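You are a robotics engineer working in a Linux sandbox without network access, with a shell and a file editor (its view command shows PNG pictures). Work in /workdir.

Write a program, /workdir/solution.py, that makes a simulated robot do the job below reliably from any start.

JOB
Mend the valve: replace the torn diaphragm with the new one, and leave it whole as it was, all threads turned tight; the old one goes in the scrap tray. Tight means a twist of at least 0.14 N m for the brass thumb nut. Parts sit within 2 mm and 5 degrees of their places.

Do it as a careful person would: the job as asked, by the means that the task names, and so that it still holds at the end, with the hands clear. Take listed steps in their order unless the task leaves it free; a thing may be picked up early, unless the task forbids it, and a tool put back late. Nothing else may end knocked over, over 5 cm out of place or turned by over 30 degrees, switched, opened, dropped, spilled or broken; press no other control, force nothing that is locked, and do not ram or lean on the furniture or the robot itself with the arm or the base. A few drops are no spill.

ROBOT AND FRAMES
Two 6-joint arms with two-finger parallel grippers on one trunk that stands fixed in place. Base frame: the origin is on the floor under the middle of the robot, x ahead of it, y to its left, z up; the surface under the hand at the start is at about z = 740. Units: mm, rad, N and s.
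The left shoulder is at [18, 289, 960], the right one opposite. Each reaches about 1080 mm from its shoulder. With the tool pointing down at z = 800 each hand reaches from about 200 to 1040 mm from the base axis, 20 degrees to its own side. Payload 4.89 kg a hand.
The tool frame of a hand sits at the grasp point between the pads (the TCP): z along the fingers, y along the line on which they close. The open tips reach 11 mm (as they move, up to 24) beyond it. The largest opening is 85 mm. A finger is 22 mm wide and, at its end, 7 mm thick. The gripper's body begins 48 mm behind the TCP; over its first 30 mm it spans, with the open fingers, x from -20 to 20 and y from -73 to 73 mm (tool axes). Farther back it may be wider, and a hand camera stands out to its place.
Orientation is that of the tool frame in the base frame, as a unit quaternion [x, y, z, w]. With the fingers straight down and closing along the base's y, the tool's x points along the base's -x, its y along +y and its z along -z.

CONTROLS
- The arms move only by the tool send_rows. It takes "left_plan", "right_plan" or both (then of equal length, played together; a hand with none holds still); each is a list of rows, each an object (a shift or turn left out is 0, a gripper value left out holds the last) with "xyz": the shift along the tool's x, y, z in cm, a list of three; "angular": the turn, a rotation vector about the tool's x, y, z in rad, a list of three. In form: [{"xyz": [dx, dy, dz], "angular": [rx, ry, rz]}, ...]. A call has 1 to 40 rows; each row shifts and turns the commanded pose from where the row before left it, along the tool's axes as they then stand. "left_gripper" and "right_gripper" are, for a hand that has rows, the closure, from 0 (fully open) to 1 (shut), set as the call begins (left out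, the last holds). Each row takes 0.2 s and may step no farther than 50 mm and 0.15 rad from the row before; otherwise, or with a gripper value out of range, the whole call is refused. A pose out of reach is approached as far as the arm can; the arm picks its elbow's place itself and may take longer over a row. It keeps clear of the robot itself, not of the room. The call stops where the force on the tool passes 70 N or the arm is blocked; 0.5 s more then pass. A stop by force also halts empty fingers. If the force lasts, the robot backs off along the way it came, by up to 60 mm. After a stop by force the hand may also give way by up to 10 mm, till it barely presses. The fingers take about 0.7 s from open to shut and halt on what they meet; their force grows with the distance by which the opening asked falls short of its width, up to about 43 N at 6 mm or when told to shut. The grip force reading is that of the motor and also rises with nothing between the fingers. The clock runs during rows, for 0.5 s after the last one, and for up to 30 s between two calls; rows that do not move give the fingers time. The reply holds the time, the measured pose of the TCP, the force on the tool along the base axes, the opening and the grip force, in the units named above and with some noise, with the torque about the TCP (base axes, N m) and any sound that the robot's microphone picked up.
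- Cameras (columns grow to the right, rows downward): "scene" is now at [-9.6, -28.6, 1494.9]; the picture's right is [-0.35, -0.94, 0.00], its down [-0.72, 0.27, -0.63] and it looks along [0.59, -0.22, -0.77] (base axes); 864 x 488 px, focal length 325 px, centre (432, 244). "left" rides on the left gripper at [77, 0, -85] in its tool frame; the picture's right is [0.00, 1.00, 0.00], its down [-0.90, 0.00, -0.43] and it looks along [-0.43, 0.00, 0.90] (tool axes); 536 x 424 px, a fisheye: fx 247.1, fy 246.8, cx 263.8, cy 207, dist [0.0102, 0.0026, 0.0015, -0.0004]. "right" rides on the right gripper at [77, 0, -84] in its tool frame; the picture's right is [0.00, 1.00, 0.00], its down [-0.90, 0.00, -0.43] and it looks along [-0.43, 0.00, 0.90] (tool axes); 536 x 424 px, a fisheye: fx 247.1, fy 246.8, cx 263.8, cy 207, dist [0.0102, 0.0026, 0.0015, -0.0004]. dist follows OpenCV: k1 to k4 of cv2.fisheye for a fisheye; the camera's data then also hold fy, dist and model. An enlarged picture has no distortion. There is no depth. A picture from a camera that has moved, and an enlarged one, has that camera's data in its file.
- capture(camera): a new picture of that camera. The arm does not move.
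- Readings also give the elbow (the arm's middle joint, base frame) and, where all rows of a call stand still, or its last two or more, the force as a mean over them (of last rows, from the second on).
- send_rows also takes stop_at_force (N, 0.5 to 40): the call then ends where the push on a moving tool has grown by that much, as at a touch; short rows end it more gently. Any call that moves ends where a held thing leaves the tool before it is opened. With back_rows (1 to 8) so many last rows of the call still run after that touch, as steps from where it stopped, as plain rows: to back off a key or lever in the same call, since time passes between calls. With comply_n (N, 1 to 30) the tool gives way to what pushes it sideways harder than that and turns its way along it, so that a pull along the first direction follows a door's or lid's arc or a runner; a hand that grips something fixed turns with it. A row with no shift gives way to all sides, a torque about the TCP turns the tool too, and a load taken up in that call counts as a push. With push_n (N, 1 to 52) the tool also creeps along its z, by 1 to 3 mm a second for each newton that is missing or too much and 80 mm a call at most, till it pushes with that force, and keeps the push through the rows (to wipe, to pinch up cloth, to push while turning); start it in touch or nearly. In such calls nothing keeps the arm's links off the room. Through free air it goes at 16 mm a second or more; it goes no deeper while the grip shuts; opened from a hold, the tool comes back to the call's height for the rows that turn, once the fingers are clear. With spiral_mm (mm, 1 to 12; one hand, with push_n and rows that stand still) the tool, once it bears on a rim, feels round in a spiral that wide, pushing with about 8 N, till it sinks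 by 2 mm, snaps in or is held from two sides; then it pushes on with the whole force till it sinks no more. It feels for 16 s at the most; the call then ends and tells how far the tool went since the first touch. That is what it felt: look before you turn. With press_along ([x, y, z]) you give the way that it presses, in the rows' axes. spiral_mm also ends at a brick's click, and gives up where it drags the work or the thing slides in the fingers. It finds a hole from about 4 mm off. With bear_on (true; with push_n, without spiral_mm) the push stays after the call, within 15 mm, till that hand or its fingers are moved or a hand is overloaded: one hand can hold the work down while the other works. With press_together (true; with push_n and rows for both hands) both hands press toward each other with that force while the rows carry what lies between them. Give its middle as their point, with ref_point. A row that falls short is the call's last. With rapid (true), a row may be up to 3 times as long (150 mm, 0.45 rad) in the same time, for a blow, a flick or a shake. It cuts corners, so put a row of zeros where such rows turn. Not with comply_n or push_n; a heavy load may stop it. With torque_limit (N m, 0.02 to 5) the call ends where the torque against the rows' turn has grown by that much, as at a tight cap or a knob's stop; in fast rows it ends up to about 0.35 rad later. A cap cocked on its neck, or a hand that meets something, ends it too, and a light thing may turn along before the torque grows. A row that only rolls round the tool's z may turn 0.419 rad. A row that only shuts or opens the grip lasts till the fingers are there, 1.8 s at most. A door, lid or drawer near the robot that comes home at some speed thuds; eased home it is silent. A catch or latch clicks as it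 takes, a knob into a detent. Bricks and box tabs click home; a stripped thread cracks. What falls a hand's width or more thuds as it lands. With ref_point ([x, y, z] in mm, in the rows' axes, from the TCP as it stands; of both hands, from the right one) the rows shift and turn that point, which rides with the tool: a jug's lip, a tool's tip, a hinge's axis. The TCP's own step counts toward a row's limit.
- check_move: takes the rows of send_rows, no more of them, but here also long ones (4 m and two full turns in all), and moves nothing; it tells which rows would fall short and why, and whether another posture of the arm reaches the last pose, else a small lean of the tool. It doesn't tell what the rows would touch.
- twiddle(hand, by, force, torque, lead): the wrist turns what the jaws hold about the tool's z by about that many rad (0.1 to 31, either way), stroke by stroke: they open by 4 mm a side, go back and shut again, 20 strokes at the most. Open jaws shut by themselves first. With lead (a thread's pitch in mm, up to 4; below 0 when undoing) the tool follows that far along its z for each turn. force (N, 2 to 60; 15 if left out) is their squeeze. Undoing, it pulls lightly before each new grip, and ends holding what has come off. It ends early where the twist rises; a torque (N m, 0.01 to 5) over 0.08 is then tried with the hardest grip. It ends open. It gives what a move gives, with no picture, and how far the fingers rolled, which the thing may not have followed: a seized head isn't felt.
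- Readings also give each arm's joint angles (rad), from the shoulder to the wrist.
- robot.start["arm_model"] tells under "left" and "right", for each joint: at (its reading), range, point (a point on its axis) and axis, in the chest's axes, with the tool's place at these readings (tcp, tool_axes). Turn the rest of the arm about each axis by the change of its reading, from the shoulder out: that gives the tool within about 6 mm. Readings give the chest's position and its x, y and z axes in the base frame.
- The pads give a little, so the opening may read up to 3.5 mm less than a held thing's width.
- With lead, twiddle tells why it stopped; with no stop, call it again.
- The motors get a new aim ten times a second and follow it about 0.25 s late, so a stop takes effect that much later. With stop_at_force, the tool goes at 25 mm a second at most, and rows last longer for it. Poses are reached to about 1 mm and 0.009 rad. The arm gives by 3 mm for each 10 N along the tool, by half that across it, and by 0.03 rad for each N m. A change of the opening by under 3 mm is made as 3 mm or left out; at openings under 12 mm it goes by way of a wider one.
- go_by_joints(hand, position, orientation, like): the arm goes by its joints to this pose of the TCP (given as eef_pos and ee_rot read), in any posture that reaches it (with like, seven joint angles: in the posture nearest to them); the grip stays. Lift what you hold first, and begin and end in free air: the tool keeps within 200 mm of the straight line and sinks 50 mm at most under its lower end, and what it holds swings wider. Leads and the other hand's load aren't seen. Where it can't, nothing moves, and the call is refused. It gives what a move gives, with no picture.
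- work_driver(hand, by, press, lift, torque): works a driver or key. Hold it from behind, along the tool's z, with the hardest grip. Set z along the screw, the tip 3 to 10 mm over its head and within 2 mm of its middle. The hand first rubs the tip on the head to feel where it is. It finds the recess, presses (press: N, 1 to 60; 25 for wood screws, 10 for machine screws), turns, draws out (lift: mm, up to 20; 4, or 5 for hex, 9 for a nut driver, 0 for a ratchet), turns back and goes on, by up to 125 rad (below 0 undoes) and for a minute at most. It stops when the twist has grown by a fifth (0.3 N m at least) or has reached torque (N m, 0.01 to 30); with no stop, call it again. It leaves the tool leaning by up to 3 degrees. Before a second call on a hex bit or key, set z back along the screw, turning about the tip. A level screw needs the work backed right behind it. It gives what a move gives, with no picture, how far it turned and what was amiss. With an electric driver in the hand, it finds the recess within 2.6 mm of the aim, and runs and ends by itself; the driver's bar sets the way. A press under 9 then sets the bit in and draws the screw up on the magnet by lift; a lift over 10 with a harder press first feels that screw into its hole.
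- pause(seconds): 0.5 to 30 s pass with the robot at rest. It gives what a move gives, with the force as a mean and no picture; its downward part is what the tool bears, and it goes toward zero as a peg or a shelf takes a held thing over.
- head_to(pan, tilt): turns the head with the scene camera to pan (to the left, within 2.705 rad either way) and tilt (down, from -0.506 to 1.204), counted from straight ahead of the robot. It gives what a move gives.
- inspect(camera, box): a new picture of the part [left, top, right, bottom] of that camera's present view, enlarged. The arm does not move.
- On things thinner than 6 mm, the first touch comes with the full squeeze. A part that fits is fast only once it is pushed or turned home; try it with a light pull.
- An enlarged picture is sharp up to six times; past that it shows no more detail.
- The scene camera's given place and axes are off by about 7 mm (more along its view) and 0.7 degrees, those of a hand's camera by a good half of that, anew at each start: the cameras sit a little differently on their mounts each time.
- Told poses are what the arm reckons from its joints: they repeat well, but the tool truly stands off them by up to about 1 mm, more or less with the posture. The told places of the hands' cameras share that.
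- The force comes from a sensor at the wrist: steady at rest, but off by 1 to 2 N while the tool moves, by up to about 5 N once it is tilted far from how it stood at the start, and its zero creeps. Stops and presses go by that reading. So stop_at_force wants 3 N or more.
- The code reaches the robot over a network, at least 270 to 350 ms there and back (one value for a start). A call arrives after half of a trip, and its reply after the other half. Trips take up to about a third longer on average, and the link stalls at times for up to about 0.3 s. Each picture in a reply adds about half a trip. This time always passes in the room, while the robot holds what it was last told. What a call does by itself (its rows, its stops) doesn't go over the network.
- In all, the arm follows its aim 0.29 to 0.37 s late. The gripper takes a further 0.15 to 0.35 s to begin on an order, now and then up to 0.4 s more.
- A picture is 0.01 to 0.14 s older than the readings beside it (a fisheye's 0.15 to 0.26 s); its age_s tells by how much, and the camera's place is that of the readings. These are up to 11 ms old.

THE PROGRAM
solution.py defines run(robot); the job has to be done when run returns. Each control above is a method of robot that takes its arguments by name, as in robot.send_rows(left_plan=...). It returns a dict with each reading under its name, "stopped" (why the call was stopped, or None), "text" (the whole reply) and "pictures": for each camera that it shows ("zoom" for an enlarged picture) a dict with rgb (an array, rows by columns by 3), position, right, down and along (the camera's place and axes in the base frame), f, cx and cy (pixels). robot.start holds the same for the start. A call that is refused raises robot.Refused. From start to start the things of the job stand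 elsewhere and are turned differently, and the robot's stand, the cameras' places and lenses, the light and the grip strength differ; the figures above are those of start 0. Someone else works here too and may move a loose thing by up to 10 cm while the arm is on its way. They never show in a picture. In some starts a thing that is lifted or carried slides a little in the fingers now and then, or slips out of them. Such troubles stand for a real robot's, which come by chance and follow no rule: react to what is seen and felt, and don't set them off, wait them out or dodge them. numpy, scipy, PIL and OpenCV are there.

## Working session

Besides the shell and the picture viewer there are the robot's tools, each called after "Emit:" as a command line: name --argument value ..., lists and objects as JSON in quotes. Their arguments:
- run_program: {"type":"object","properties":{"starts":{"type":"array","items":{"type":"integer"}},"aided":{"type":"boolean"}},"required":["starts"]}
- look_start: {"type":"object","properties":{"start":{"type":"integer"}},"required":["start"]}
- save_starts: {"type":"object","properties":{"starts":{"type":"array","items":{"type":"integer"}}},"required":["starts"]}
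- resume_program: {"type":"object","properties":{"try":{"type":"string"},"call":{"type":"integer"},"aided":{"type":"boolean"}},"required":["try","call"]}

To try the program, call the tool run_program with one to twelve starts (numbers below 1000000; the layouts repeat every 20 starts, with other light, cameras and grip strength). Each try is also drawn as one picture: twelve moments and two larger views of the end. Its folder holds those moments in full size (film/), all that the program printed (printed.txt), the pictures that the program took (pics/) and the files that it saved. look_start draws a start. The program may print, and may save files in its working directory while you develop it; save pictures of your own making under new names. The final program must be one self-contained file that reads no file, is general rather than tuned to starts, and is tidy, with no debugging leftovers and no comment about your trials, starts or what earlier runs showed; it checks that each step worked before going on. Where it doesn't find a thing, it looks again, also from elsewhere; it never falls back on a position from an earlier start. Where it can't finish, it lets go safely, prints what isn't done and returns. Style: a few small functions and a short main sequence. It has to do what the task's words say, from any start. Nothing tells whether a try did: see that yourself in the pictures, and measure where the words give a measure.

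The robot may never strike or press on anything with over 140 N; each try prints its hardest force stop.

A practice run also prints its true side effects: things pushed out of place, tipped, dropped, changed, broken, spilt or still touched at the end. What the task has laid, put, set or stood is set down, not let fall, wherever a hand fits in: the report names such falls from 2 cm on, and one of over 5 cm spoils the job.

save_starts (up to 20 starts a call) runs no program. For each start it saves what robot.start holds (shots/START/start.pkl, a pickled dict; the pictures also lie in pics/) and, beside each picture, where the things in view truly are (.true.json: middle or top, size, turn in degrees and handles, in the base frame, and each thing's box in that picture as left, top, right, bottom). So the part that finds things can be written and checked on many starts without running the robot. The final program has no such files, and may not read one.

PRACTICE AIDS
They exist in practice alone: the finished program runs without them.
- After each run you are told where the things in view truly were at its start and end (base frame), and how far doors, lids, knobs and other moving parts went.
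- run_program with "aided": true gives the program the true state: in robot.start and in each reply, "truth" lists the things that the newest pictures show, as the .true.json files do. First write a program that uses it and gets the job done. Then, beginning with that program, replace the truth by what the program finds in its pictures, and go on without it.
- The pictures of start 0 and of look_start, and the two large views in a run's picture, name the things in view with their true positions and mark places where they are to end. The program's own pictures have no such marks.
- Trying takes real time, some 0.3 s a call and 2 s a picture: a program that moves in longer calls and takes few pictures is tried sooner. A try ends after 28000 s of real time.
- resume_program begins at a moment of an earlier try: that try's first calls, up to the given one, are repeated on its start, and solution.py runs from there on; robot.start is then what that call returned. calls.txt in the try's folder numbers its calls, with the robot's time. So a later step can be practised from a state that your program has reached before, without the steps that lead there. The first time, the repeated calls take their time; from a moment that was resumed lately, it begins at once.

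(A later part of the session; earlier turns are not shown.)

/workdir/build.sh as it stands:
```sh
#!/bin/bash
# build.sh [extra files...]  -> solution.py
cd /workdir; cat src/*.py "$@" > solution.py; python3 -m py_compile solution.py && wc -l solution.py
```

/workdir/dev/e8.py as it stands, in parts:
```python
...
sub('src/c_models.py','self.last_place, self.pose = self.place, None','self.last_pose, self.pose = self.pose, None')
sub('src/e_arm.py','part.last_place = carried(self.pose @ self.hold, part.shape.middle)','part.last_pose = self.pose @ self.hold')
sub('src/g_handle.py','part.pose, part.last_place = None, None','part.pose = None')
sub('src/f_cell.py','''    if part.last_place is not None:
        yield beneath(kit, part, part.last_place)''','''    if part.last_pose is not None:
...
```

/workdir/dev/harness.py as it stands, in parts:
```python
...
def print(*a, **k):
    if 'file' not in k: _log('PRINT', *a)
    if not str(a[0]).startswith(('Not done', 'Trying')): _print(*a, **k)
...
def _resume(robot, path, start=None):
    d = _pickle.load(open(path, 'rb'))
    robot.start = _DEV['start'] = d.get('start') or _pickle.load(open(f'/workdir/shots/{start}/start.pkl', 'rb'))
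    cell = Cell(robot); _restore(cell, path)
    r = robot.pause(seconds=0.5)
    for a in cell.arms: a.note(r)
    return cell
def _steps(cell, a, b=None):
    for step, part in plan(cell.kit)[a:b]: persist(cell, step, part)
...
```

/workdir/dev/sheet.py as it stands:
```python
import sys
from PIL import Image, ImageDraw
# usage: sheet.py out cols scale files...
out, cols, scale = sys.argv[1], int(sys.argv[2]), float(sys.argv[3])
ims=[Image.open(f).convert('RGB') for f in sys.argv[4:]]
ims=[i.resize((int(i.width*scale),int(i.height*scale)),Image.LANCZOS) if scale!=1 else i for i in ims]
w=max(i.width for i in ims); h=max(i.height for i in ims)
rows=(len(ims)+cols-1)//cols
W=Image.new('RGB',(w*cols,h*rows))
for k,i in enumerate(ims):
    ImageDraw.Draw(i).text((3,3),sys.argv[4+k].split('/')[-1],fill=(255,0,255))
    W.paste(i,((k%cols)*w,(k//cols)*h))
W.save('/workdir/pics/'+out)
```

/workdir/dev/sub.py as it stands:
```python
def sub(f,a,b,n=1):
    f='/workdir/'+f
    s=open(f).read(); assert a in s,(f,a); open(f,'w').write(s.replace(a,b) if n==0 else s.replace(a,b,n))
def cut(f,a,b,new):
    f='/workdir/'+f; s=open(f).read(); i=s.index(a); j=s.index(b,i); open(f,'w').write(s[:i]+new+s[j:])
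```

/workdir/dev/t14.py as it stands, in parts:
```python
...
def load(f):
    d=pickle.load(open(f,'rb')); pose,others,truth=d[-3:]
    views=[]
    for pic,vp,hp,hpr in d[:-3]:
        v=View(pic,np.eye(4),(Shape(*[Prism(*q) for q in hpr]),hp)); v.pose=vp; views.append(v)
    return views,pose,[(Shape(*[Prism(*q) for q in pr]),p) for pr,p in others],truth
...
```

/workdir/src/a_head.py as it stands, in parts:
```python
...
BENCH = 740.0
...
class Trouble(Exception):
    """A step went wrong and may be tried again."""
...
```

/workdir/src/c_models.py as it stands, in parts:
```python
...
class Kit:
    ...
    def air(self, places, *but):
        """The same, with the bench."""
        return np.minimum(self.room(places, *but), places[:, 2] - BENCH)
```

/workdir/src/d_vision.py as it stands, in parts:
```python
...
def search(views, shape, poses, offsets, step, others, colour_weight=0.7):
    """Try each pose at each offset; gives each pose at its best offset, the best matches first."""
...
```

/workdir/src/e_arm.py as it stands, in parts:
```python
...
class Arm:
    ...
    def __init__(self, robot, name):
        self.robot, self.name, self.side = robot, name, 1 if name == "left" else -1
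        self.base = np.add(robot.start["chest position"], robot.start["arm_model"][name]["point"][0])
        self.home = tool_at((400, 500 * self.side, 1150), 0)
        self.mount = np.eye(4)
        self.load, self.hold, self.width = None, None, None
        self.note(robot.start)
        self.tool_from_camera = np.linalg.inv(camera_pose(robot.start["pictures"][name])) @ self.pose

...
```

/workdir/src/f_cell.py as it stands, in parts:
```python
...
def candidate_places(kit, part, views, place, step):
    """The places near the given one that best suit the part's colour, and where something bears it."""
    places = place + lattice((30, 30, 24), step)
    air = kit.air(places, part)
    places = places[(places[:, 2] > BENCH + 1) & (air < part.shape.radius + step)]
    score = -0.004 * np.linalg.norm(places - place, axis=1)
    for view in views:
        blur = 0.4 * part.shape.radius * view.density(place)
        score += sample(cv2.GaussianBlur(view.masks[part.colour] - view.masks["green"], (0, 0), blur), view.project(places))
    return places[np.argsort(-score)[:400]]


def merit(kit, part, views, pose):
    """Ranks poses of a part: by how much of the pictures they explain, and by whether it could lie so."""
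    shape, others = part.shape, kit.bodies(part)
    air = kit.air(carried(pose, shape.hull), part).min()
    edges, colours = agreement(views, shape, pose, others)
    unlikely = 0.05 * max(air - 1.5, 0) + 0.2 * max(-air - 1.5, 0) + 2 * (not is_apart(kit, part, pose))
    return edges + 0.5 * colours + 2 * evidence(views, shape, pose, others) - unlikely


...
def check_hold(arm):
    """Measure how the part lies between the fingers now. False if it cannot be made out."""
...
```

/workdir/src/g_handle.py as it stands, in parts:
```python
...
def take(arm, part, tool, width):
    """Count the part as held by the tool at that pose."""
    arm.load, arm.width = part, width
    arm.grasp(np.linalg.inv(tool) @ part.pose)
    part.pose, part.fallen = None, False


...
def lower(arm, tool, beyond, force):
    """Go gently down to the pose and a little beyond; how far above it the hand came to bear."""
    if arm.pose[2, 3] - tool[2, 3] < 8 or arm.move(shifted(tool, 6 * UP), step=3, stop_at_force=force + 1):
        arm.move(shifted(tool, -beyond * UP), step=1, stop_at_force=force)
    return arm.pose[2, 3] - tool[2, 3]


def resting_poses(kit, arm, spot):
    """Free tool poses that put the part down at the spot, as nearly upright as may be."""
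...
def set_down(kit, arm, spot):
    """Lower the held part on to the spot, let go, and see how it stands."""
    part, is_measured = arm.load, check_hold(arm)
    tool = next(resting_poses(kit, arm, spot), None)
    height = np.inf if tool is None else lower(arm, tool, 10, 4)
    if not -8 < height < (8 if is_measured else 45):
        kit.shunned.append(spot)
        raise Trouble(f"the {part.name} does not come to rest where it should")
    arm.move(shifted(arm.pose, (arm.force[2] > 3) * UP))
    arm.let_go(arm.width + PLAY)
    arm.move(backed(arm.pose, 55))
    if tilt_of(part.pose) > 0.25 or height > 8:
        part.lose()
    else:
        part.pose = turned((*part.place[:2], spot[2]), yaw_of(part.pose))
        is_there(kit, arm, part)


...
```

```bash
cd /workdir/dev && python3 - <<'EOF'
from sub import *
cut('src/g_handle.py','''    """Lower the held part on to the spot''','''        kit.shunned.append(spot)
        raise Trouble(f"the {part.name} does not come to rest''','''    """Lower the held part on to the spot, let go, and see how it stands.

    If it comes to bear too soon, the spot is given up; if it does so again, it is let go where it bears.
    """
    part = arm.load
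    check_hold(arm)
    tool = next(resting_poses(kit, arm, spot), None)
    height = np.inf if tool is None else lower(arm, tool, 10, 4)
    if not -8 < height < (45 if arm.balked else 8):
        arm.balked = True
''')
sub('src/g_handle.py','arm.load, arm.width = part, width','arm.load, arm.width, arm.balked = part, width, False')
sub('src/e_arm.py','''        self.load, self.hold, self.width = None, None, None
''','''        self.load, self.hold, self.width = None, None, None
        self.balked = False  # whether the load has once failed to come to rest
''')
sub('src/f_cell.py','''    air = kit.air(places, part)
    places = places[(places[:, 2] > BENCH + 1) & (air < part.shape.radius + step)]
''','''    unseen = 20 if part is kit.sleeve and kit.piston.pose is None else 0
    places = places[(places[:, 2] > BENCH + 1) & (kit.air(places, part) < part.shape.radius + step + unseen)]
''')
sub('src/f_cell.py','0.05 * max(air - 1.5, 0)','0.05 * np.clip(air - 1.5, 0, 8)')
EOF
cat > s_189.py <<'EOF'
def _scenario(robot):
    cell = _resume(robot, '/workdir/runs/036_start189/state_603.pkl')
    _steps(cell, 13, 17)
EOF
cd ..; ./build.sh dev/harness.py dev/s_189.py; ls runs/036_start189/state_6*; grep -n "" runs/036_start189/calls.txt | wc -l; grep -nE "^ *(69|7[0-9])[0-9]" runs/036_start189/calls.txt | head -0; tail -3 runs/036_start189/calls.txt | cut -c1-150; grep "put_in air" runs/036_start189/log.txt | cut -c1-60; sed -n 1,3p runs/036_start189/calls.txt | cut -c1-150;  sed -n 601,606p runs/036_start189/calls.txt | cut -c1-150
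```

```text
1657 solution.py
runs/036_start189/state_603.pkl
779
777 1680.9 s send_rows
778 1682.5 s send_rows
779 1689.1 s send_rows
[ 603  1322s  1935r] ===== put_in air cylinder at [720.61  5
1 2.9 s send_rows
2 5.9 s send_rows
3 7.1 s send_rows
601 1321.9 s send_rows
602 1322.3 s capture
603 1322.8 s inspect
604 1327.4 s send_rows
605 1328.6 s send_rows
606 1329.0 s capture
```

Emit:
resume_program --try "036_start189" --call 603 --aided true

```text
start 189: the program ran to its end; ended at 1943 s after 336 calls; force stops 0; side effects: dv sleeve is still touched; picture: runs/037_start189/film.png
truly, at the start (base frame, mm): new diaphragm middle [672.0, 185.0, 747.0], turned -120.0 degrees; guide plate middle [720.0, 50.0, 816.0], turned -90.0 degrees; air cylinder middle [720.0, 44.0, 837.0], turned -90.0 degrees; valve cover middle [720.0, 50.0, 862.0], turned -90.0 degrees; brass thumb nut middle [701.0, 69.0, 879.0], turned -90.0 degrees; brass thumb nut middle [739.0, 31.0, 879.0], turned -90.0 degrees; scrap top [770.0, -250.0, 744.0], turned -90.0 degrees; scrap tray middle [770.0, -250.0, 757.0], turned -90.0 degrees
truly, at the end (base frame, mm): guide plate middle [720.0, 49.0, 816.0], turned -90.0 degrees; air cylinder middle [721.0, 55.0, 837.0], turned 90.0 degrees; valve piston middle [560.0, -190.0, 786.0], turned -76.0 degrees; stroke sleeve middle [560.0, -190.0, 794.0], turned -61.0 degrees; valve cover middle [661.0, -90.0, 750.0], turned -90.0 degrees; brass thumb nut middle [601.0, 89.0, 747.0], turned -117.0 degrees; brass thumb nut middle [600.0, 30.0, 747.0], turned -78.0 degrees; torn diaphragm middle [770.0, -249.0, 751.0], turned -90.0 degrees; scrap top [770.0, -250.0, 744.0], turned -90.0 degrees; scrap tray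 middle [770.0, -250.0, 757.0], turned -90.0 degrees
```

```bash
cd /workdir && grep -v "not bare" runs/037_start189/log.txt | sed -E 's/ +/ /g; s/ [0-9]+s [0-9]+r\]/]/' | cut -c1-175 | head -70; grep -c "not bare" runs/037_start189/log.txt
```

```text
[ 9] confirm stroke sleeve 2 at [714.89 49.62 852.67] tilt 5.2 yaw 178.2 | err [ 95.89 -167.38 96.67] tilt 90 yaw -115.0 False agree [0.28 0. ] ov2
[ 21] recognise stroke sleeve [720.62 49.05 852.34] None agree [0.33 0. ] ov5
[ 39] recognise stroke sleeve [616.94 218.54 752.53] at [619.62 217.06 756.33] tilt 87.6 yaw -73.0 | err [0.62 0.06 0.33] tilt 90 yaw -115.0 agree [0.82 0.4 ] ov8
[ 39] grasp stroke sleeve left [601.77 224.98 770.59] [-23.91 -45. 0. ] 22
[ 43] confirm stroke sleeve 1 at [619.62 216.89 756.33] tilt 87.6 yaw 155.4 | err [ 0.62 -0.11 0.33] tilt 90 yaw -115.0 True agree [0.89 0.84] ov9
[ 45] take stroke sleeve [-2.98 0. 24.3 ] lean 42.3 o 20.4
[ 63] hold stroke sleeve [-1.96 0. 25.87] lean 39.4 err [-0.72 -2.47 -1.54] tilt 2 yaw -60.0 True agree [0.84 0.6 ] ov10
[ 64] lower stroke sleeve 18.59 xy [ 0.62 -0.46] F [-0.7 -0.4 -1. ]
[ 64] PRINT Trying again: the stroke sleeve does not come to rest where it should.
[ 82] hold stroke sleeve [-1.92 0. 25.79] lean 39.4 err [-0.64 -2.13 -1.74] tilt 5 yaw -60.0 True agree [0.82 0.9 ] ov11
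[ 83] lower stroke sleeve 18.48 xy [1.71 0.25] F [-1.2 -0.5 -1. ]
[ 98] recognise stroke sleeve [ 661.53 -170.46 751.77] at [ 661.23 -166.36 768.02] tilt 0.3 yaw -85.1 | err [ 0.23 -0.36 -0.98] tilt 1 yaw -60.0 agree [0.86 0.85] ov14
[ 98] grasp stroke sleeve left [ 661.23 -166.36 793.36] [-30. 0. 0.] 22
[ 102] confirm stroke sleeve 1 at [ 661.1 -166.45 768.02] tilt 0.0 yaw 1.8 | err [ 0.1 -0.45 -0.98] tilt 1 yaw -60.0 True agree [0.79 0.82] ov15
[ 104] take stroke sleeve [-1.24 0. 25.68] lean 0.2 o 21.2
[ 110] hold stroke sleeve [-2.37 -0. 26.86] lean 2.1 err [ 0.93 -0.79 -2.17] tilt 1 yaw -60.0 True agree [0.88 0.45] ov16
[ 111] lower stroke sleeve 17.33 xy [0.61 0.22] F [-1.1 -0.9 -0.6]
[ 111] PRINT Trying again: the stroke sleeve does not come to rest where it should.
[ 117] hold stroke sleeve [-2.38 0. 26.83] lean 2.0 err [ 0.72 -0.84 -2.24] tilt 1 yaw -60.0 True agree [0.86 0.38] ov17
[ 118] lower stroke sleeve 17.95 xy [-0.25 0.7 ] F [-0.3 -0.8 0.3]
[ 133] recognise stroke sleeve [ 599.94 -149.81 751.2 ] at [ 598.41 -148.64 768.05] tilt 0.7 yaw -1.9 | err [ 0.41 -0.64 -0.95] tilt 1 yaw -60.0 agree [0.86 0.83] ov20
[ 133] grasp stroke sleeve left [ 598.41 -148.64 793.4 ] [-30. 0. 0.] 22
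[ 137] confirm stroke sleeve 1 at [ 598.26 -148.69 768.05] tilt 0.0 yaw 1.3 | err [ 0.26 -0.69 -0.95] tilt 1 yaw -60.0 True agree [0.82 0.79] ov21
[ 139] take stroke sleeve [-0.67 0. 24.85] lean -0.0 o 21.2
[ 145] hold stroke sleeve [-1.04 0. 25.48] lean 0.8 err [ 0.68 0. -1.8 ] tilt 1 yaw -60.0 True agree [0.89 0.32] ov22
[ 146] lower stroke sleeve 18.35 xy [ 0.06 -0.03] F [ 0.1 -1.4 0.1]
[ 146] PRINT Trying again: the stroke sleeve does not come to rest where it should.
[ 152] hold stroke sleeve [-1.21 0. 25.65] lean 0.8 err [ 1.16 -1.15 -1.49] tilt 1 yaw -60.0 True agree [0.9 0.45] ov23
[ 153] lower stroke sleeve 17.88 xy [-0.07 0.08] F [-0.2 -1.5 0.4]
[ 168] recognise stroke sleeve [520.15 -70.47 751.14] at [518.08 -69.53 768.33] tilt 0.7 yaw -0.1 | err [ 0.08 -0.53 -0.67] tilt 1 yaw -60.0 agree [0.85 0.8 ] ov26
[ 168] grasp stroke sleeve left [518.08 -69.53 793.68] [-30. 0. 0.] 22
[ 172] confirm stroke sleeve 1 at [518.79 -69.97 768.33] tilt 0.0 yaw -1.3 | err [ 0.79 -0.97 -0.67] tilt 1 yaw -60.0 True agree [0.82 0.75] ov27
[ 174] take stroke sleeve [-0.5 0. 25.27] lean -0.1 o 21.2
[ 191] hold stroke sleeve [-0.11 -0. 26.22] lean 1.2 err [ 0.54 -0.87 -1.42] tilt 1 yaw -60.0 True agree [0.9 0.5] ov28
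[ 192] lower stroke sleeve 18.23 xy [-0.1 0.22] F [-0.2 -1.1 0.1]
[ 192] PRINT Trying again: the stroke sleeve does not come to rest where it should.
[ 198] hold stroke sleeve [-0.72 -0. 26.87] lean 1.6 err [ 0.86 -0.9 -2.08] tilt 1 yaw -60.0 True agree [0.89 0.45] ov29
[ 199] lower stroke sleeve 17.57 xy [ 0.16 -0.3 ] F [-0.6 -0.8 0.2]
[ 214] recognise stroke sleeve [ 540.24 -130.95 750.82] at [ 538. -129.75 768.24] tilt 1.0 yaw -102.1 | err [-0. -0.75 -0.76] tilt 1 yaw -59.0 agree [0.83 0.81] ov32
[ 214] grasp stroke sleeve left [ 538. -129.75 793.59] [-45. 0. 0.] 22
[ 218] confirm stroke sleeve 1 at [ 537.98 -129.57 768.24] tilt 0.0 yaw 0.7 | err [-0.02 -0.57 -0.76] tilt 1 yaw -59.0 True agree [0.82 0.82] ov33
[ 220] take stroke sleeve [ 0.2 -0. 26.36] lean -0.2 o 21.2
[ 226] hold stroke sleeve [-0.3 -0. 27.29] lean 1.5 err [ 0.56 -0.49 -1.39] tilt 1 yaw -60.0 True agree [0.86 0.59] ov34
[ 227] lower stroke sleeve 18.16 xy [-0.43 -0.21] F [ 0.1 -0.6 -0.1]
[ 227] PRINT Trying again: the stroke sleeve does not come to rest where it should.
[ 243] hold stroke sleeve [-0.91 0. 28.05] lean 2.0 err [ 1.03 -1.23 -2.51] tilt 1 yaw -60.0 True agree [0.86 0.32] ov35
[ 244] lower stroke sleeve 17.49 xy [0.42 0.25] F [-0.5 -1. -0.6]
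[ 259] recognise stroke sleeve [ 620.59 -210.32 750.74] at [ 618.66 -208.87 768.12] tilt 0.7 yaw -1.0 | err [-0.34 0.13 -0.88] tilt 1 yaw -60.0 agree [0.84 0.82] ov38
[ 259] grasp stroke sleeve left [ 618.66 -208.87 793.47] [-45. 0. 0.] 22
[ 263] confirm stroke sleeve 1 at [ 618.94 -209.34 768.12] tilt 0.0 yaw -3.7 | err [-0.06 -0.34 -0.88] tilt 1 yaw -60.0 True agree [0.81 0.79] ov39
[ 265] take stroke sleeve [-0.67 0. 25.88] lean 0.1 o 21.6
[ 271] hold stroke sleeve [-0.41 0. 26.67] lean 1.7 err [ 0.17 -0.43 -1.68] tilt 1 yaw -60.0 True agree [0.89 0.32] ov40
[ 272] lower stroke sleeve 18.15 xy [0.34 0.47] F [-1.1 -1.5 -0.6]
[ 272] PRINT Trying again: the stroke sleeve does not come to rest where it should.
[ 278] hold stroke sleeve [-0.37 0. 26.59] lean 1.6 err [ 0.28 -0.22 -1.61] tilt 1 yaw -60.0 True agree [0.9 0.73] ov41
[ 279] lower stroke sleeve 18.23 xy [-0.05 0.55] F [-0.4 -1. 0.1]
[ 294] recognise stroke sleeve [460.07 -69.9 751.51] at [458.81 -69.31 767.98] tilt 1.5 yaw -17.2 | err [-0.19 -0.31 -1.02] tilt 1 yaw -60.0 agree [0.85 0.82] ov44
[ 294] grasp stroke sleeve left [458.81 -69.31 793.32] [-45. 0. 0.] 22
[ 298] confirm stroke sleeve 1 at [458.91 -69.07 767.98] tilt 0.0 yaw 0.6 | err [-0.09 -0.07 -1.02] tilt 1 yaw -60.0 True agree [0.81 0.77] ov45
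[ 300] take stroke sleeve [ 0.17 -0. 25.22] lean 0.3 o 21.2
[ 306] hold stroke sleeve [ 0.51 -0. 25.03] lean 1.2 err [-0.29 -0.65 -0.94] tilt 2 yaw -60.0 True agree [0.74 0.63] ov46
[ 307] lower stroke sleeve 18.91 xy [-0.38 -0.28] F [-0.7 -0.7 -1.6]
[ 307] PRINT Trying again: the stroke sleeve does not come to rest where it should.
[ 313] hold stroke sleeve [ 0.61 0. 24.95] lean 0.9 err [ 0.3 0.01 -1.12] tilt 1 yaw -61.0 True agree [0.74 0.29] ov47
[ 314] lower stroke sleeve 18.68 xy [-0.65 -0. ] F [-0.4 -0.7 -0.5]
[ 329] recognise stroke sleeve [ 559.39 -190.83 751.96] at [ 560. -190.72 767.74] tilt 1.0 yaw -83.5 | err [-0. -0.72 -1.26] tilt 1 yaw -61.0 agree [0.85 0.85] ov50
[ 329] grasp stroke sleeve left [ 560. -190.72 793.09] [-45. 0. 0.] 22
[ 333] confirm stroke sleeve 1 at [ 560.73 -191.26 767.74] tilt 0.0 yaw -4.1 | err [ 0.73 -1.26 -1.26] tilt 1 yaw -61.0 True agree [0.85 0.82] ov51
[ 335] take stroke sleeve [-1.26 -0. 25.45] lean 0.4 o 21.6
[ 336] look_into raised the stroke sleeve does not get to its place
15
```

```bash
cd /workdir && for f in $(grep -lE "recognise (piston|stroke)" runs/0[23]*/log.txt | grep -v 189); do echo "== $f"; grep -E "(recognise|take|lower|inserted|hold) (piston|stroke)|INJECT.*(cyl|pist|sleeve)|===== (put_in|take_off) (piston|stroke)" $f | sed -E 's/ +/ /g; s/ [0-9]+s [0-9]+r\]/]/' | cut -c1-165 | head -16; done; ls start0 start0/pics; python3 - <<'EOF'
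import json
for t in json.load(open('/workdir/shots/0/pics/000_left.true.json')) if False else []: print(t)
EOF
```

```text
== runs/027_start102/log.txt
[ 247] ===== take_off stroke sleeve at [ 540.82 -230.31 769.66] tilt 0.7 yaw -2.1 | err [ 0.82 -1.31 1.66] tilt 0 yaw -90.0
[ 259] recognise piston [ 540.61 -230.77 763. ] at [ 541.08 -229.82 761.14] tilt 0.4 yaw -19.1 | err [ 1.08 -0.82 0.14] tilt 0 yaw -90.0 agree [0.92 0.37] ov47
[ 259] ===== take_off piston at [ 541.08 -229.82 761.14] tilt 0.4 yaw -19.1 | err [ 1.08 -0.82 0.14] tilt 0 yaw -90.0
== runs/027_start114/log.txt
[ 274] ===== take_off stroke sleeve at [510.54 -29.64 767.43] tilt 0.5 yaw -2.3 | err [ 0.54 0.36 -0.57] tilt 0 yaw -90.0
[ 274] ===== take_off piston at [511.21 -29.48 763. ] tilt 0.0 yaw 0.2 | err [1.21 0.52 2. ] tilt 0 yaw -90.0
[ 482] INJECT drop air cylinder [-159.18 -79.69 76.31]
[ 511] INJECT drop air cylinder [-71.79 -34.3 161.66]
[ 577] recognise piston [670.5 51.48 845.21] None agree [0.68 0.45] ov95
[ 595] recognise piston [671.16 66. 866.64] None agree [0.55 0.35] ov98
[ 607] recognise piston [609.57 -92.93 805.32] None agree [0.12 0.36] ov101
[ 619] recognise piston [706.82 63.15 814.5 ] None agree [0.3 0.32] ov104
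[ 634] recognise piston [637.06 90.44 759.62] None agree [0.27 0.33] ov107
[ 646] recognise piston [633.29 2.83 755.6 ] None agree [0.16 0.1 ] ov110
[ 658] recognise piston [ 590.09 -108.43 794.77] None agree [0.2 0.39] ov113
[ 674] recognise piston [711.91 91.56 767.62] None agree [0.3 0.34] ov116
[ 686] recognise piston [722.78 51.44 757.79] None agree [0.24 0.4 ] ov119
[ 698] recognise piston [718.37 16.78 759.99] None agree [0.18 0.52] ov122
[ 713] recognise piston [667.69 41.43 852.62] None agree [0.5 0.5] ov125
[ 725] recognise piston [650.09 94.33 779.6 ] None agree [0.18 0.49] ov128
== runs/028_start122/log.txt
[ 247] INJECT drop air cylinder [ 0.29 -0.08 131.3 ]
[ 269] INJECT drop air cylinder [ -0.2 0.18 118.97]
[ 293] INJECT drop air cylinder [-17.46 -7.56 167.81]
[ 360] recognise stroke sleeve [438.59 -84.77 754.79] None agree [0.35 0.07] ov57
[ 378] recognise stroke sleeve [619.6 -50.45 853.08] None agree [0.51 0.11] ov60
== runs/033_start153/log.txt
[ 272] ===== take_off piston at [619.23 -70.69 763.47] tilt 0.0 yaw 0.7 | err [-0.77 -0.69 2.47] tilt 0 yaw -90.0
[ 455] INJECT drop air cylinder [ -99.79 -120.69 19.3 ]
[ 461] INJECT drop air cylinder [ -8.5 -6.69 168.92]
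[ 570] recognise stroke sleeve [719.17 49.64 852.57] None agree [0.44 0. ] ov88
[ 588] recognise stroke sleeve [ 561.16 -113.18 750.91] at [ 563.96 -112.51 749.73] tilt 89.8 yaw 169.2 | err [-1.04 0.49 -0.27] tilt 90 yaw -43.0 agree [0.82 0.71] 
[ 594] take stroke sleeve [-3.19 0. 24.61] lean -29.9 o 20.5
[ 601] hold stroke sleeve [-4.48 0. 23.64] lean -29.4 err [ 0.54 -2.9 -0.98] tilt 2 yaw -5.0 True agree [0.73 0.9 ] ov93
[ 603] lower stroke sleeve -1.14 xy [0.33 0.59] F [-0.1 1.7 0.3]
[ 621] recognise piston [719.14 49.64 845.07] None agree [0.47 0.02] ov97
[ 640] recognise piston [ 909.48 -102.7 758.37] None agree [0. 0.] ov100
[ 654] recognise piston [756.19 100.12 759.9 ] None agree [0.33 0.71] ov103
[ 667] recognise piston [646.36 199.98 768.88] None agree [0. 0.] ov106
[ 680] recognise piston [719.29 50.01 845.47] None agree [0.49 0. ] ov109
[ 696] recognise piston [932.05 76.68 760.67] None agree [0.38 0.1 ] ov112
[ 710] recognise piston [ 930.31 -117.62 756.23] None agree [0. 0.] ov115
[ 723] recognise piston [719.14 49.64 845.07] None agree [0.47 0. ] ov118
== runs/033_start156/log.txt
[ 258] ===== take_off piston at [460.69 -99.44 762.75] tilt 0.0 yaw 0.8 | err [-0.31 0.56 1.75] tilt 0 yaw -90.0
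[ 414] INJECT drop air cylinder [-159.21 -99.29 60.3 ]
[ 438] INJECT drop air cylinder [-128.01 -79.64 160.68]
[ 487] ===== put_in piston at [620.62 0.61 845.12] tilt 0.1 yaw 0.5 | err [-0.38 0.61 0.12] tilt 0 yaw -89.0
[ 493] take stroke sleeve [ 0.11 0. 25.77] lean -0.1 o 21.8
[ 494] INJECT drop stroke sleeve [ 1.42 -0.75 126.88]
[ 509] recognise stroke sleeve [621.74 -0.31 876.93] at [619.89 -0.32 854.3 ] tilt 2.9 yaw -6.2 | err [-0.11 0.68 -0.7 ] tilt 3 yaw -82.0 agree [0.92 0.96] ov75
[ 515] take stroke sleeve [-0.09 0. 25.08] lean -0.0 o 22.6
[ 516] INJECT drop stroke sleeve [ 0.64 -1.14 137.58]
[ 531] recognise stroke sleeve [620.77 -0.8 876.92] at [616.57 -7.92 857.7 ] tilt 35.5 yaw -20.7 | err [ 0.57 1.08 -0.3 ] tilt 35 yaw -79.0 agree [0.91 0.88] ov79
[ 548] recognise stroke sleeve [620.61 0.6 852.62] at [616.46 -8.06 857.72] tilt 34.7 yaw -9.8 | err [ 0.46 0.94 -0.28] tilt 35 yaw -79.0 agree [0.89 0.91] ov83
[ 565] recognise stroke sleeve [620.61 0.6 852.62] at [616.52 -7.89 857.41] tilt 34.8 yaw -10.7 | err [ 0.52 1.11 -0.59] tilt 35 yaw -79.0 agree [0.89 0.92] ov87
[ 582] recognise stroke sleeve [620.61 0.6 852.62] at [616.38 -8.06 857.53] tilt 34.7 yaw -30.3 | err [ 0.38 0.94 -0.47] tilt 35 yaw -79.0 agree [0.9 0.89] ov91
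[ 588] take stroke sleeve [-7.95 0. 29.68] lean 20.8 o 21.5
[ 595] hold stroke sleeve [-6.48 0. 30.45] lean 25.5 err [-0.73 0.6 -4.91] tilt 15 yaw -127.0 True agree [0.74 0.71] ov93
[ 597] lower stroke sleeve -2.94 xy [0.51 0.51] F [-0.4 -0.2 0.1]
start0:
pics

start0/pics:
000_left.json
000_left.png
000_right.json
000_right.png
000_scene.json
000_scene.png
```

```bash
cd /workdir && python3 dev/sheet.py a.png 4 0.75 runs/037_start189/ov_00[6-9]* runs/037_start189/ov_01[0346]*; ls pics | head -50
```

```text
a.png
b.png
sheet0.png
sheet1.png
```

View /workdir/pics/a.png

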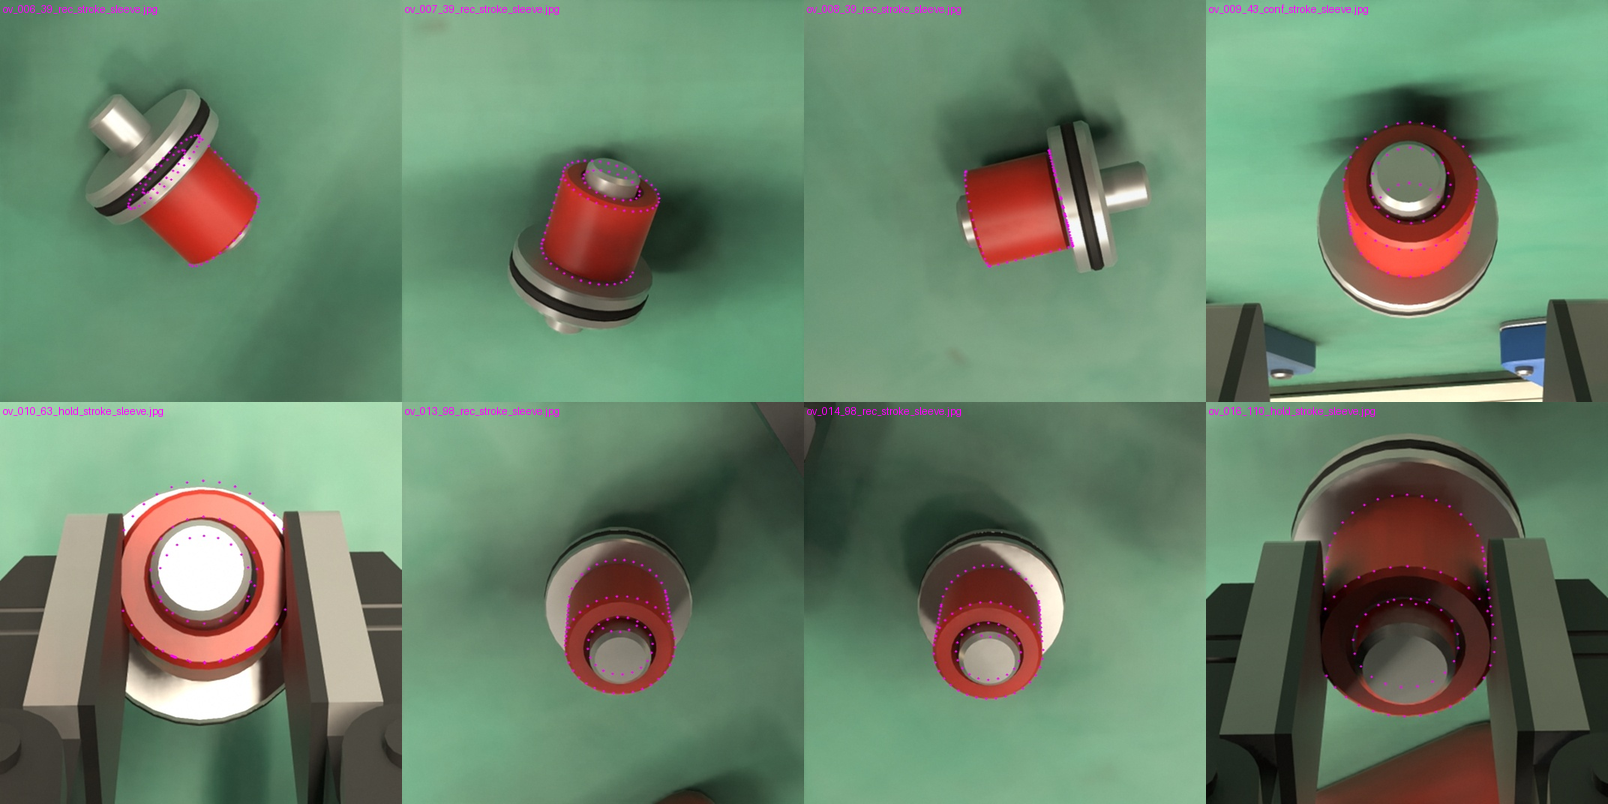

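```bash
cd /workdir && python3 - <<'EOF'
import glob,re,collections
c=collections.Counter(); n=0; tr=collections.Counter()
for f in sorted(glob.glob('runs/0[23]*/log.txt')):
    L=open(f).read().splitlines()
    if not any('calibrate' in l for l in L): continue
    n+=1; last=-99
    for i,l in enumerate(L):
        m=re.match(r'\[\s*(\d+)',l)
        if not m: continue
        k=int(m[1])
        if 'INJECT' in l: last=k
        m=re.search(r'PRINT Trying again: (.*)',l)
        if m and k-last>12:
            c[m[1]]+=1
print(n); 
for k,v in c.most_common(): print(v,k)
EOF
grep -hE "PRINT Try" runs/035*/log.txt | cut -c1-100; for d in runs/035*; do grep -B1 -A2 "PRINT Try" $d/log.txt | grep -E "left the tool|recognise" | sed -E 's/ +/ /g' | cut -c1-170; done
```

```text
87
34 the air cylinder does not come to rest where it should.
13 the air cylinder is not where it was.
13 the stroke sleeve is not where it was.
10 the thrust pad slipped out of the fingers.
7 the guide plate is not where it was.
7 the thrust pad does not go into its seat.
7 the back thumb nut slipped out of the fingers.
5 the stroke sleeve does not come to rest where it should.
4 the valve is nowhere to be seen.
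4 the cover slipped out of the fingers.
4 the torn diaphragm does not come to rest where it should.
4 the new diaphragm is not where it was.
3 the torn diaphragm slipped out of the fingers.
3 the fingers missed the new diaphragm.
3 the right camera could not be set up on the valve.
3 the fingers missed the thrust pad.
2 the scrap tray is nowhere to be seen.
2 the cover is not where it was.
2 the air cylinder slipped out of the fingers.
2 the cover does not go into its seat.
1 the right arm fell short.
1 the left arm fell short.
1 the left arm met something.
1 the thrust pad is not where it was.
1 the fingers missed the back thumb nut.
1 the other arm does not get out of the way.
1 the front thumb nut slipped out of the fingers.
1 the guide plate slipped out of the fingers.
1 the new diaphragm slipped out of the fingers.
1 the fingers missed the guide plate.
1 the fingers missed the front thumb nut.
1 the front thumb nut is not where it was.
[ 260   730s  1920r] PRINT Trying again: the back thumb nut slipped out of the fingers.
[ 355   909s  2148r] PRINT Trying again: the thrust pad slipped out of the fingers.
[ 329   807s  1981r] PRINT Trying again: the new diaphragm is not where it was.
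[ 257   707s  1803r] PRINT Trying again: the back thumb nut slipped out of the fingers.
[ 389   892s  2125r] PRINT Trying again: the fingers missed the guide plate.
[ 461  1072s  2383r] PRINT Trying again: the cover does not go into its seat.
[ 493  1158s  2502r] PRINT Trying again: the cover slipped out of the fingers.
[ 450   980s  2161r] PRINT Trying again: the cover slipped out of the fingers.
[ 260 730s 1920r] call send_rows left [501.3 40.3 830.6] F [0.1, 0.1, -0.6] o 14.3 stopped in row 5 (left hand): the held thing left the tool; the comman thud
[ 273 750s 1949r] recognise back thumb nut [501.46 40.07 749.39] at [502.28 39.7 748.2 ] tilt 0.2 yaw -70.7 | err [ 1.28 -0.3 1.2 ] tilt 0 yaw -74.0 agree [0.97 1. ] ov44
[ 355 909s 2148r] call send_rows left [481.9 99.8 820.5] F [-0.6, 0.5, -1.5] o 17.7 stopped in row 6 (left hand): the held thing left the tool; the comman 
[ 368 931s 2174r] recognise thrust pad [481.18 100.18 749.58] None agree [0. 0.] ov59
[ 386 972s 2210r] recognise thrust pad [508.58 248.95 750.45] at [509.79 246.86 753.44] tilt 85.6 yaw -82.9 | err [ 0.79 -0.14 0.44] tilt 86 yaw -179.0 agree [0.96 0.89] 
[ 342 831s 2011r] recognise new diaphragm [647.2 279.39 746.86] None agree [0.21 0.32] ov52
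[ 360 872s 2055r] recognise new diaphragm [702.31 231.6 751.14] at [703.86 233.13 746.73] tilt 2.1 yaw -58.8 | err [ 0.86 0.13 -0.27] tilt 0 yaw 122.0 agree [0.82 0.97] o
[ 257 707s 1803r] call send_rows left [ 540.9 -100.4 811.8] F [0.5, -0.8, 1.7] o 10.8 stopped in row 4 (left hand): the held thing left the tool; the comman 
[ 270 728s 1832r] recognise back thumb nut [ 540.75 -100.13 750.36] at [540.43 -99.05 747.79] tilt 0.7 yaw -160.9 | err [ 0.43 -0.05 0.79] tilt 0 yaw -74.0 agree [0.97 0.
[ 402 913s 2201r] recognise guide plate [ 710.12 -131.43 745.78] None agree [0. 0.] ov61
[ 420 976s 2294r] recognise guide plate [595.41 93.2 767.94] None agree [0. 0.] ov64
[ 493 1158s 2502r] call send_rows left [ 611.4 -140. 787.2] F [0.2, 0.7, -0.7] o 45.6 stopped in row 5 (left hand): the held thing left the tool; the comman 
[ 506 1179s 2570r] recognise cover [ 610.35 -140.08 752.79] at [ 607.56 -140.28 750.02] tilt 0.1 yaw 2.4 | err [ 0.56 -0.28 0.02] tilt 0 yaw -88.0 agree [0.98 0.98] ov77
[ 450 980s 2161r] call send_rows left [ 560. -190.6 921.2] F [-0.6, -0.5, 0.6] o 47.5 stopped in row 7 (left hand): the held thing left the tool; the comman thud
[ 463 1001s 2238r] recognise cover [ 559.84 -190.55 752.23] at [ 564.2 -189.46 750.94] tilt 0.1 yaw -1.3 | err [ 0.2 -0.46 0.94] tilt 0 yaw -91.0 agree [0.96 0.97] ov70
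```

```bash
cd /workdir && f=$(grep -l "cover does not go" runs/035*/log.txt); echo $f; awk -F'[][ ]+' '$2>=380 && $2<545' $f | grep -vE "pull False|stroke " | sed -E 's/ +/ /g; s/ [0-9]+s [0-9]+r\]/]/' | cut -c1-190 | head -60; grep -l "pad does not go" runs/*/log.txt | tr '\n' ' '
```

```text
runs/035_start183/log.txt
[ 384] confirm guide plate 1 at [ 510.06 -100.13 745.94] tilt 0.0 yaw 0.5 | err [ 0.06 -0.13 -0.06] tilt 0 yaw -90.0 True agree [0.89 0.88] ov57
[ 386] take guide plate [ 0.01 0. 17.36] lean -0.2 o 55.9
[ 392] hold guide plate [-0.89 0. 17.93] lean -0.2 err [ 0.65 -0.15 -0.28] tilt 0 yaw -90.0 True agree [0.83 0.93] ov58
[ 396] lower guide plate -0.57 xy [1.17 0.45] F [-2. 1.2 7.9]
[ 396] inserted at [670.07 -0.11 815.94] tilt 0.0 yaw 0.4 | err [ 0.07 -0.11 -0.06] tilt 0 yaw -90.0
[ 407] confirm guide plate 2 at [670.5 -0.31 815.82] tilt 0.2 yaw 0.3 | err [ 0.5 -0.31 -0.18] tilt 0 yaw -90.0 True agree [0.92 1. ] ov60
[ 407] ===== put_in guide plate at [670.5 -0.31 815.82] tilt 0.2 yaw 0.3 | err [ 0.5 -0.31 -0.18] tilt 0 yaw -90.0
[ 407] grasp air cylinder left [550.43 140.61 763.67] [-89.52 0. 0. ] 56
[ 411] confirm air cylinder 1 at [550.77 135.09 754.94] tilt 0.0 yaw 0.5 | err [ 0.77 0.09 -0.06] tilt 0 yaw -90.0 True agree [1. 0.85] ov61
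[ 413] take air cylinder [ 0.54 -0. 8.16] lean 0.3 o 55.9
[ 419] hold air cylinder [-0.01 0. 8.92] lean 0.2 err [ 0.15 0.05 -0.46] tilt 0 yaw -90.0 True agree [0.9 0.92] ov62
[ 423] lower air cylinder -0.46 xy [ 0.56 -0.17] F [ 1.2 -0.1 3.8]
[ 423] inserted at [670.11 -5.61 836.94] tilt 0.0 yaw 0.4 | err [-0.89 -0.61 -0.06] tilt 0 yaw -90.0
[ 433] confirm air cylinder 2 at [670.61 -5.34 837.08] tilt 0.4 yaw 0.3 | err [-0.39 -0.34 0.08] tilt 0 yaw -90.0 True agree [1. 0.89] ov64
[ 433] ===== put_in air cylinder at [670.61 -5.34 837.08] tilt 0.4 yaw 0.3 | err [-0.39 -0.34 0.08] tilt 0 yaw -90.0
[ 441] ===== look_into air cylinder at [670.61 -5.34 837.08] tilt 0.4 yaw 0.3 | err [-0.39 -0.34 0.08] tilt 0 yaw -90.0
[ 441] ===== put_in piston at [670.61 0.12 845.11] tilt 0.4 yaw 0.3 | err [0.61 0.12 0.11] tilt 0 yaw -90.0
[ 441] grasp cover left [ 609.91 -140.1 762.67] [0.91 0. 0. ] 56
[ 445] confirm cover 1 at [ 609.96 -140.32 750.19] tilt 0.0 yaw 0.9 | err [-0.04 -0.32 0.19] tilt 0 yaw -89.0 True agree [1. 0.99] ov67
[ 447] take cover [ 0.35 -0. 12.81] lean 0.0 o 55.9
[ 453] hold cover [ 0.11 0. 13.29] lean -0.2 err [ 0.89 -0.13 -0.59] tilt 0 yaw -90.0 True agree [0.93 0.99] ov68
[ 457] lower cover 8.32 xy [0.86 0.23] F [0.5 0.5 1.9]
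[ 458] call send_rows left [671.2 0.1 883.8] F [-0.5, 0.1, 0.3] o 55.9 stopped in row 2 (left hand): it sank and bears again, or is held from 
[ 459] call send_rows left [670.1 0.2 883.9] F [2.5, -1.0, -1.4] o 55.9 stopped in row 2 (left hand): it sank and bears again, or is held from 
[ 460] call send_rows left [670.1 -0. 883.6] F [1.1, -0.7, -1.8] o 55.9 stopped in row 2 (left hand): it sank and bears again, or is held from 
[ 461] call send_rows left [671. -0.7 883.2] F [-9.4, 5.6, 7.5] o 55.9 
[ 461] insert raised the cover does not go into its seat
[ 461] PRINT Trying again: the cover does not go into its seat.
[ 467] hold cover [ 0.3 0. 15.95] lean -0.3 err [ 0.72 -0.26 0.22] tilt 0 yaw -89.0 True agree [0.93 0.98] ov69
[ 469] lower cover -0.61 xy [ 0.32 -0.29] F [ 0. -0.5 0.1]
[ 474] confirm cover 1 at [ 610.25 -140.41 750.19] tilt 0.0 yaw 1.8 | err [ 0.25 -0.41 0.19] tilt 0 yaw -89.0 True agree [1. 0.99] ov70
[ 486] recognise cover [ 610.25 -140.41 750.19] at [ 610.18 -140.34 749.89] tilt 0.2 yaw 1.8 | err [ 0.18 -0.34 -0.11] tilt 0 yaw -89.0 agree [0.99 0.99] ov73
[ 486] grasp cover left [ 610.18 -140.34 762.37] [1.76 0. 0. ] 56
[ 490] confirm cover 1 at [ 610.33 -140.49 749.89] tilt 0.0 yaw 1.7 | err [ 0.33 -0.49 -0.11] tilt 0 yaw -89.0 True agree [1. 0.99] ov74
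[ 492] take cover [ 1.05 -0. 12.41] lean 0.1 o 55.9
[ 493] call send_rows left [ 611.4 -140. 787.2] F [0.2, 0.7, -0.7] o 45.6 stopped in row 5 (left hand): the held thing left the tool; the comman 
[ 493] PRINT Trying again: the cover slipped out of the fingers.
[ 506] recognise cover [ 610.35 -140.08 752.79] at [ 607.56 -140.28 750.02] tilt 0.1 yaw 2.4 | err [ 0.56 -0.28 0.02] tilt 0 yaw -88.0 agree [0.98 0.98] ov77
[ 506] grasp cover left [ 607.56 -140.28 762.5 ] [2.4 0. 0. ] 56
[ 510] confirm cover 1 at [ 607.59 -140.08 750.02] tilt 0.0 yaw 2.4 | err [ 0.59 -0.08 0.02] tilt 0 yaw -88.0 True agree [1. 0.99] ov78
[ 512] take cover [ 0.71 0. 12.28] lean 0.0 o 55.9
[ 518] hold cover [ 0.29 0. 12.59] lean -0.3 err [ 0.7 -0.04 0.4 ] tilt 0 yaw -90.0 True agree [0.94 0.99] ov79
[ 522] lower cover -0.99 xy [ 1.2 -0.01] F [2.4 0.2 5.1]
[ 522] inserted at [670.07 -0.11 862.19] tilt 0.0 yaw 0.4 | err [ 1.07 -0.11 0.19] tilt 0 yaw -90.0
[ 532] confirm cover 2 at [669.37 -0.08 862.34] tilt 0.2 yaw 0.5 | err [ 0.37 -0.08 0.34] tilt 0 yaw -90.0 True agree [0.97 0.78] ov81
[ 532] ===== put_in cover at [669.37 -0.08 862.34] tilt 0.2 yaw 0.5 | err [ 0.37 -0.08 0.34] tilt 0 yaw -90.0
[ 532] grasp front thumb nut left [550.26 -20.21 766.79] [-30. 0. 0.] 22
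[ 536] confirm front thumb nut 1 at [550.33 -20.1 747.44] tilt 0.0 yaw 0.3 | err [ 0.33 -0.1 0.44] tilt 0 yaw -83.0 True agree [0.99 1. ] ov82
[ 538] take front thumb nut [-0.87 0. 18.66] lean -0.1 o 21.6
[ 544] hold front thumb nut [-1.7 0. 19.8] lean -1.1 err [ 0.33 0.62 -0.95] tilt 0 yaw 82.0 True agree [0.99 0.96] ov83
runs/028_start131/log.txt runs/036_start187/log.txt 
```

```bash
cd /workdir && grep -B9 -A12 "PRINT.*pad does not go" runs/036_start187/log.txt | sed -E 's/ +/ /g; s/ [0-9]+s [0-9]+r\]/]/' | cut -c1-185 | head -48; echo; grep -hE "lower (cover|thrust|air|guide|new|front|back)" runs/03[2-6]*/log.txt | awk '{for(i=1;i<=NF;i++) if($i=="xy") v=$(i-1); n=$0; sub(/.*lower /,"",n); sub(/ -?[0-9].*/,"",n); c[n]++; if(v>1.8) b[n]++} END{for(k in c) print k,c[k],b[k]+0}'
```

```text
[ 386] grasp thrust pad left [511.56 -36.95 766.12] [-103.95 5. 0. ] 26
[ 390] confirm thrust pad 1 at [511.82 -36.03 746.55] tilt 4.8 yaw -107.0 | err [-0.18 -0.03 -0.45] tilt 180 yaw -45.0 True agree [0.85 0.89] ov58
[ 392] take thrust pad [-0.41 -0. 19.09] lean 0.2 o 24.0
[ 398] hold thrust pad [ 0.33 0. 19.71] lean 0.3 err [ 0.05 -0.91 -0.79] tilt 175 yaw -21.0 True agree [0.85 0.76] ov59
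[ 401] call send_rows left [717.9 -45.6 846.5] F [2.2, -0.2, 1.5] o 24.0 stopped in row 2 (left hand): it sank and bears again, or is held from 
[ 402] call send_rows left [711. -53.8 846.6] F [4.4, 0.5, 6.6] o 24.0 
[ 403] call send_rows left [709.1 -52.7 846.1] F [3.8, -2.0, 5.9] o 24.0 
[ 404] call send_rows left [708.4 -49.3 845.8] F [-5.2, -1.7, 7.5] o 24.0 
[ 404] insert raised the thrust pad does not go into its seat
[ 404] PRINT Trying again: the thrust pad does not go into its seat.
[ 410] hold thrust pad [ 0.44 -0. 19.41] lean 3.6 err [ 0.09 -0.84 -0.57] tilt 177 yaw -13.0 True agree [0.99 0.75] ov60
[ 412] lower thrust pad -0.74 xy [0.49 0.27] F [ 0.7 -0.1 1.4]
[ 417] confirm thrust pad 1 at [678.98 69.99 746.64] tilt 0.0 yaw -81.8 True agree [1. 0.91] ov61
[ 429] recognise thrust pad [678.98 69.99 746.64] at [679.09 70.02 746.34] tilt 179.8 yaw 14.3 agree [0.9 0.98] ov64
[ 429] grasp thrust pad left [676.53 70.89 767.39] [-18. -20. -0.11] 26
[ 433] confirm thrust pad 1 at [679.25 69.69 746.34] tilt 179.8 yaw -167.4 True agree [0.87 0.99] ov65
[ 435] take thrust pad [ 4.3 0. 20.62] lean 160.0 o 26.0
[ 441] hold thrust pad [ 3.76 -0. 21.01] lean 160.1 err [-0.15 0.35 -0.3 ] tilt 100 yaw 96.0 True agree [0.95 1. ] ov66
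[ 443] lower thrust pad 0.31 xy [ 0.3 -0.4] F [1.1 1.3 2.4]
[ 458] recognise thrust pad [679.6 69.41 749.94] at [682.61 71.97 752.12] tilt 85.4 yaw -115.4 | err [-0.39 -0.03 -0.88] tilt 86 yaw 170.0 agree [0.93 0.83] ov69
[ 458] grasp thrust pad left [679.51 63.66 769.1 ] [ 69.51 -25. 0. ] 26
[ 463] confirm thrust pad 1 at [682.48 71.87 752.12] tilt 85.4 yaw -110.1 | err [-0.52 -0.13 -0.88] tilt 86 yaw 170.0 True agree [0.93 0.98] ov70

thrust pad 124 0
air cylinder 155 37
back thumb nut 117 0
front thumb nut 117 1
new diaphragm 59 2
guide plate 117 18
cover 117 3
```

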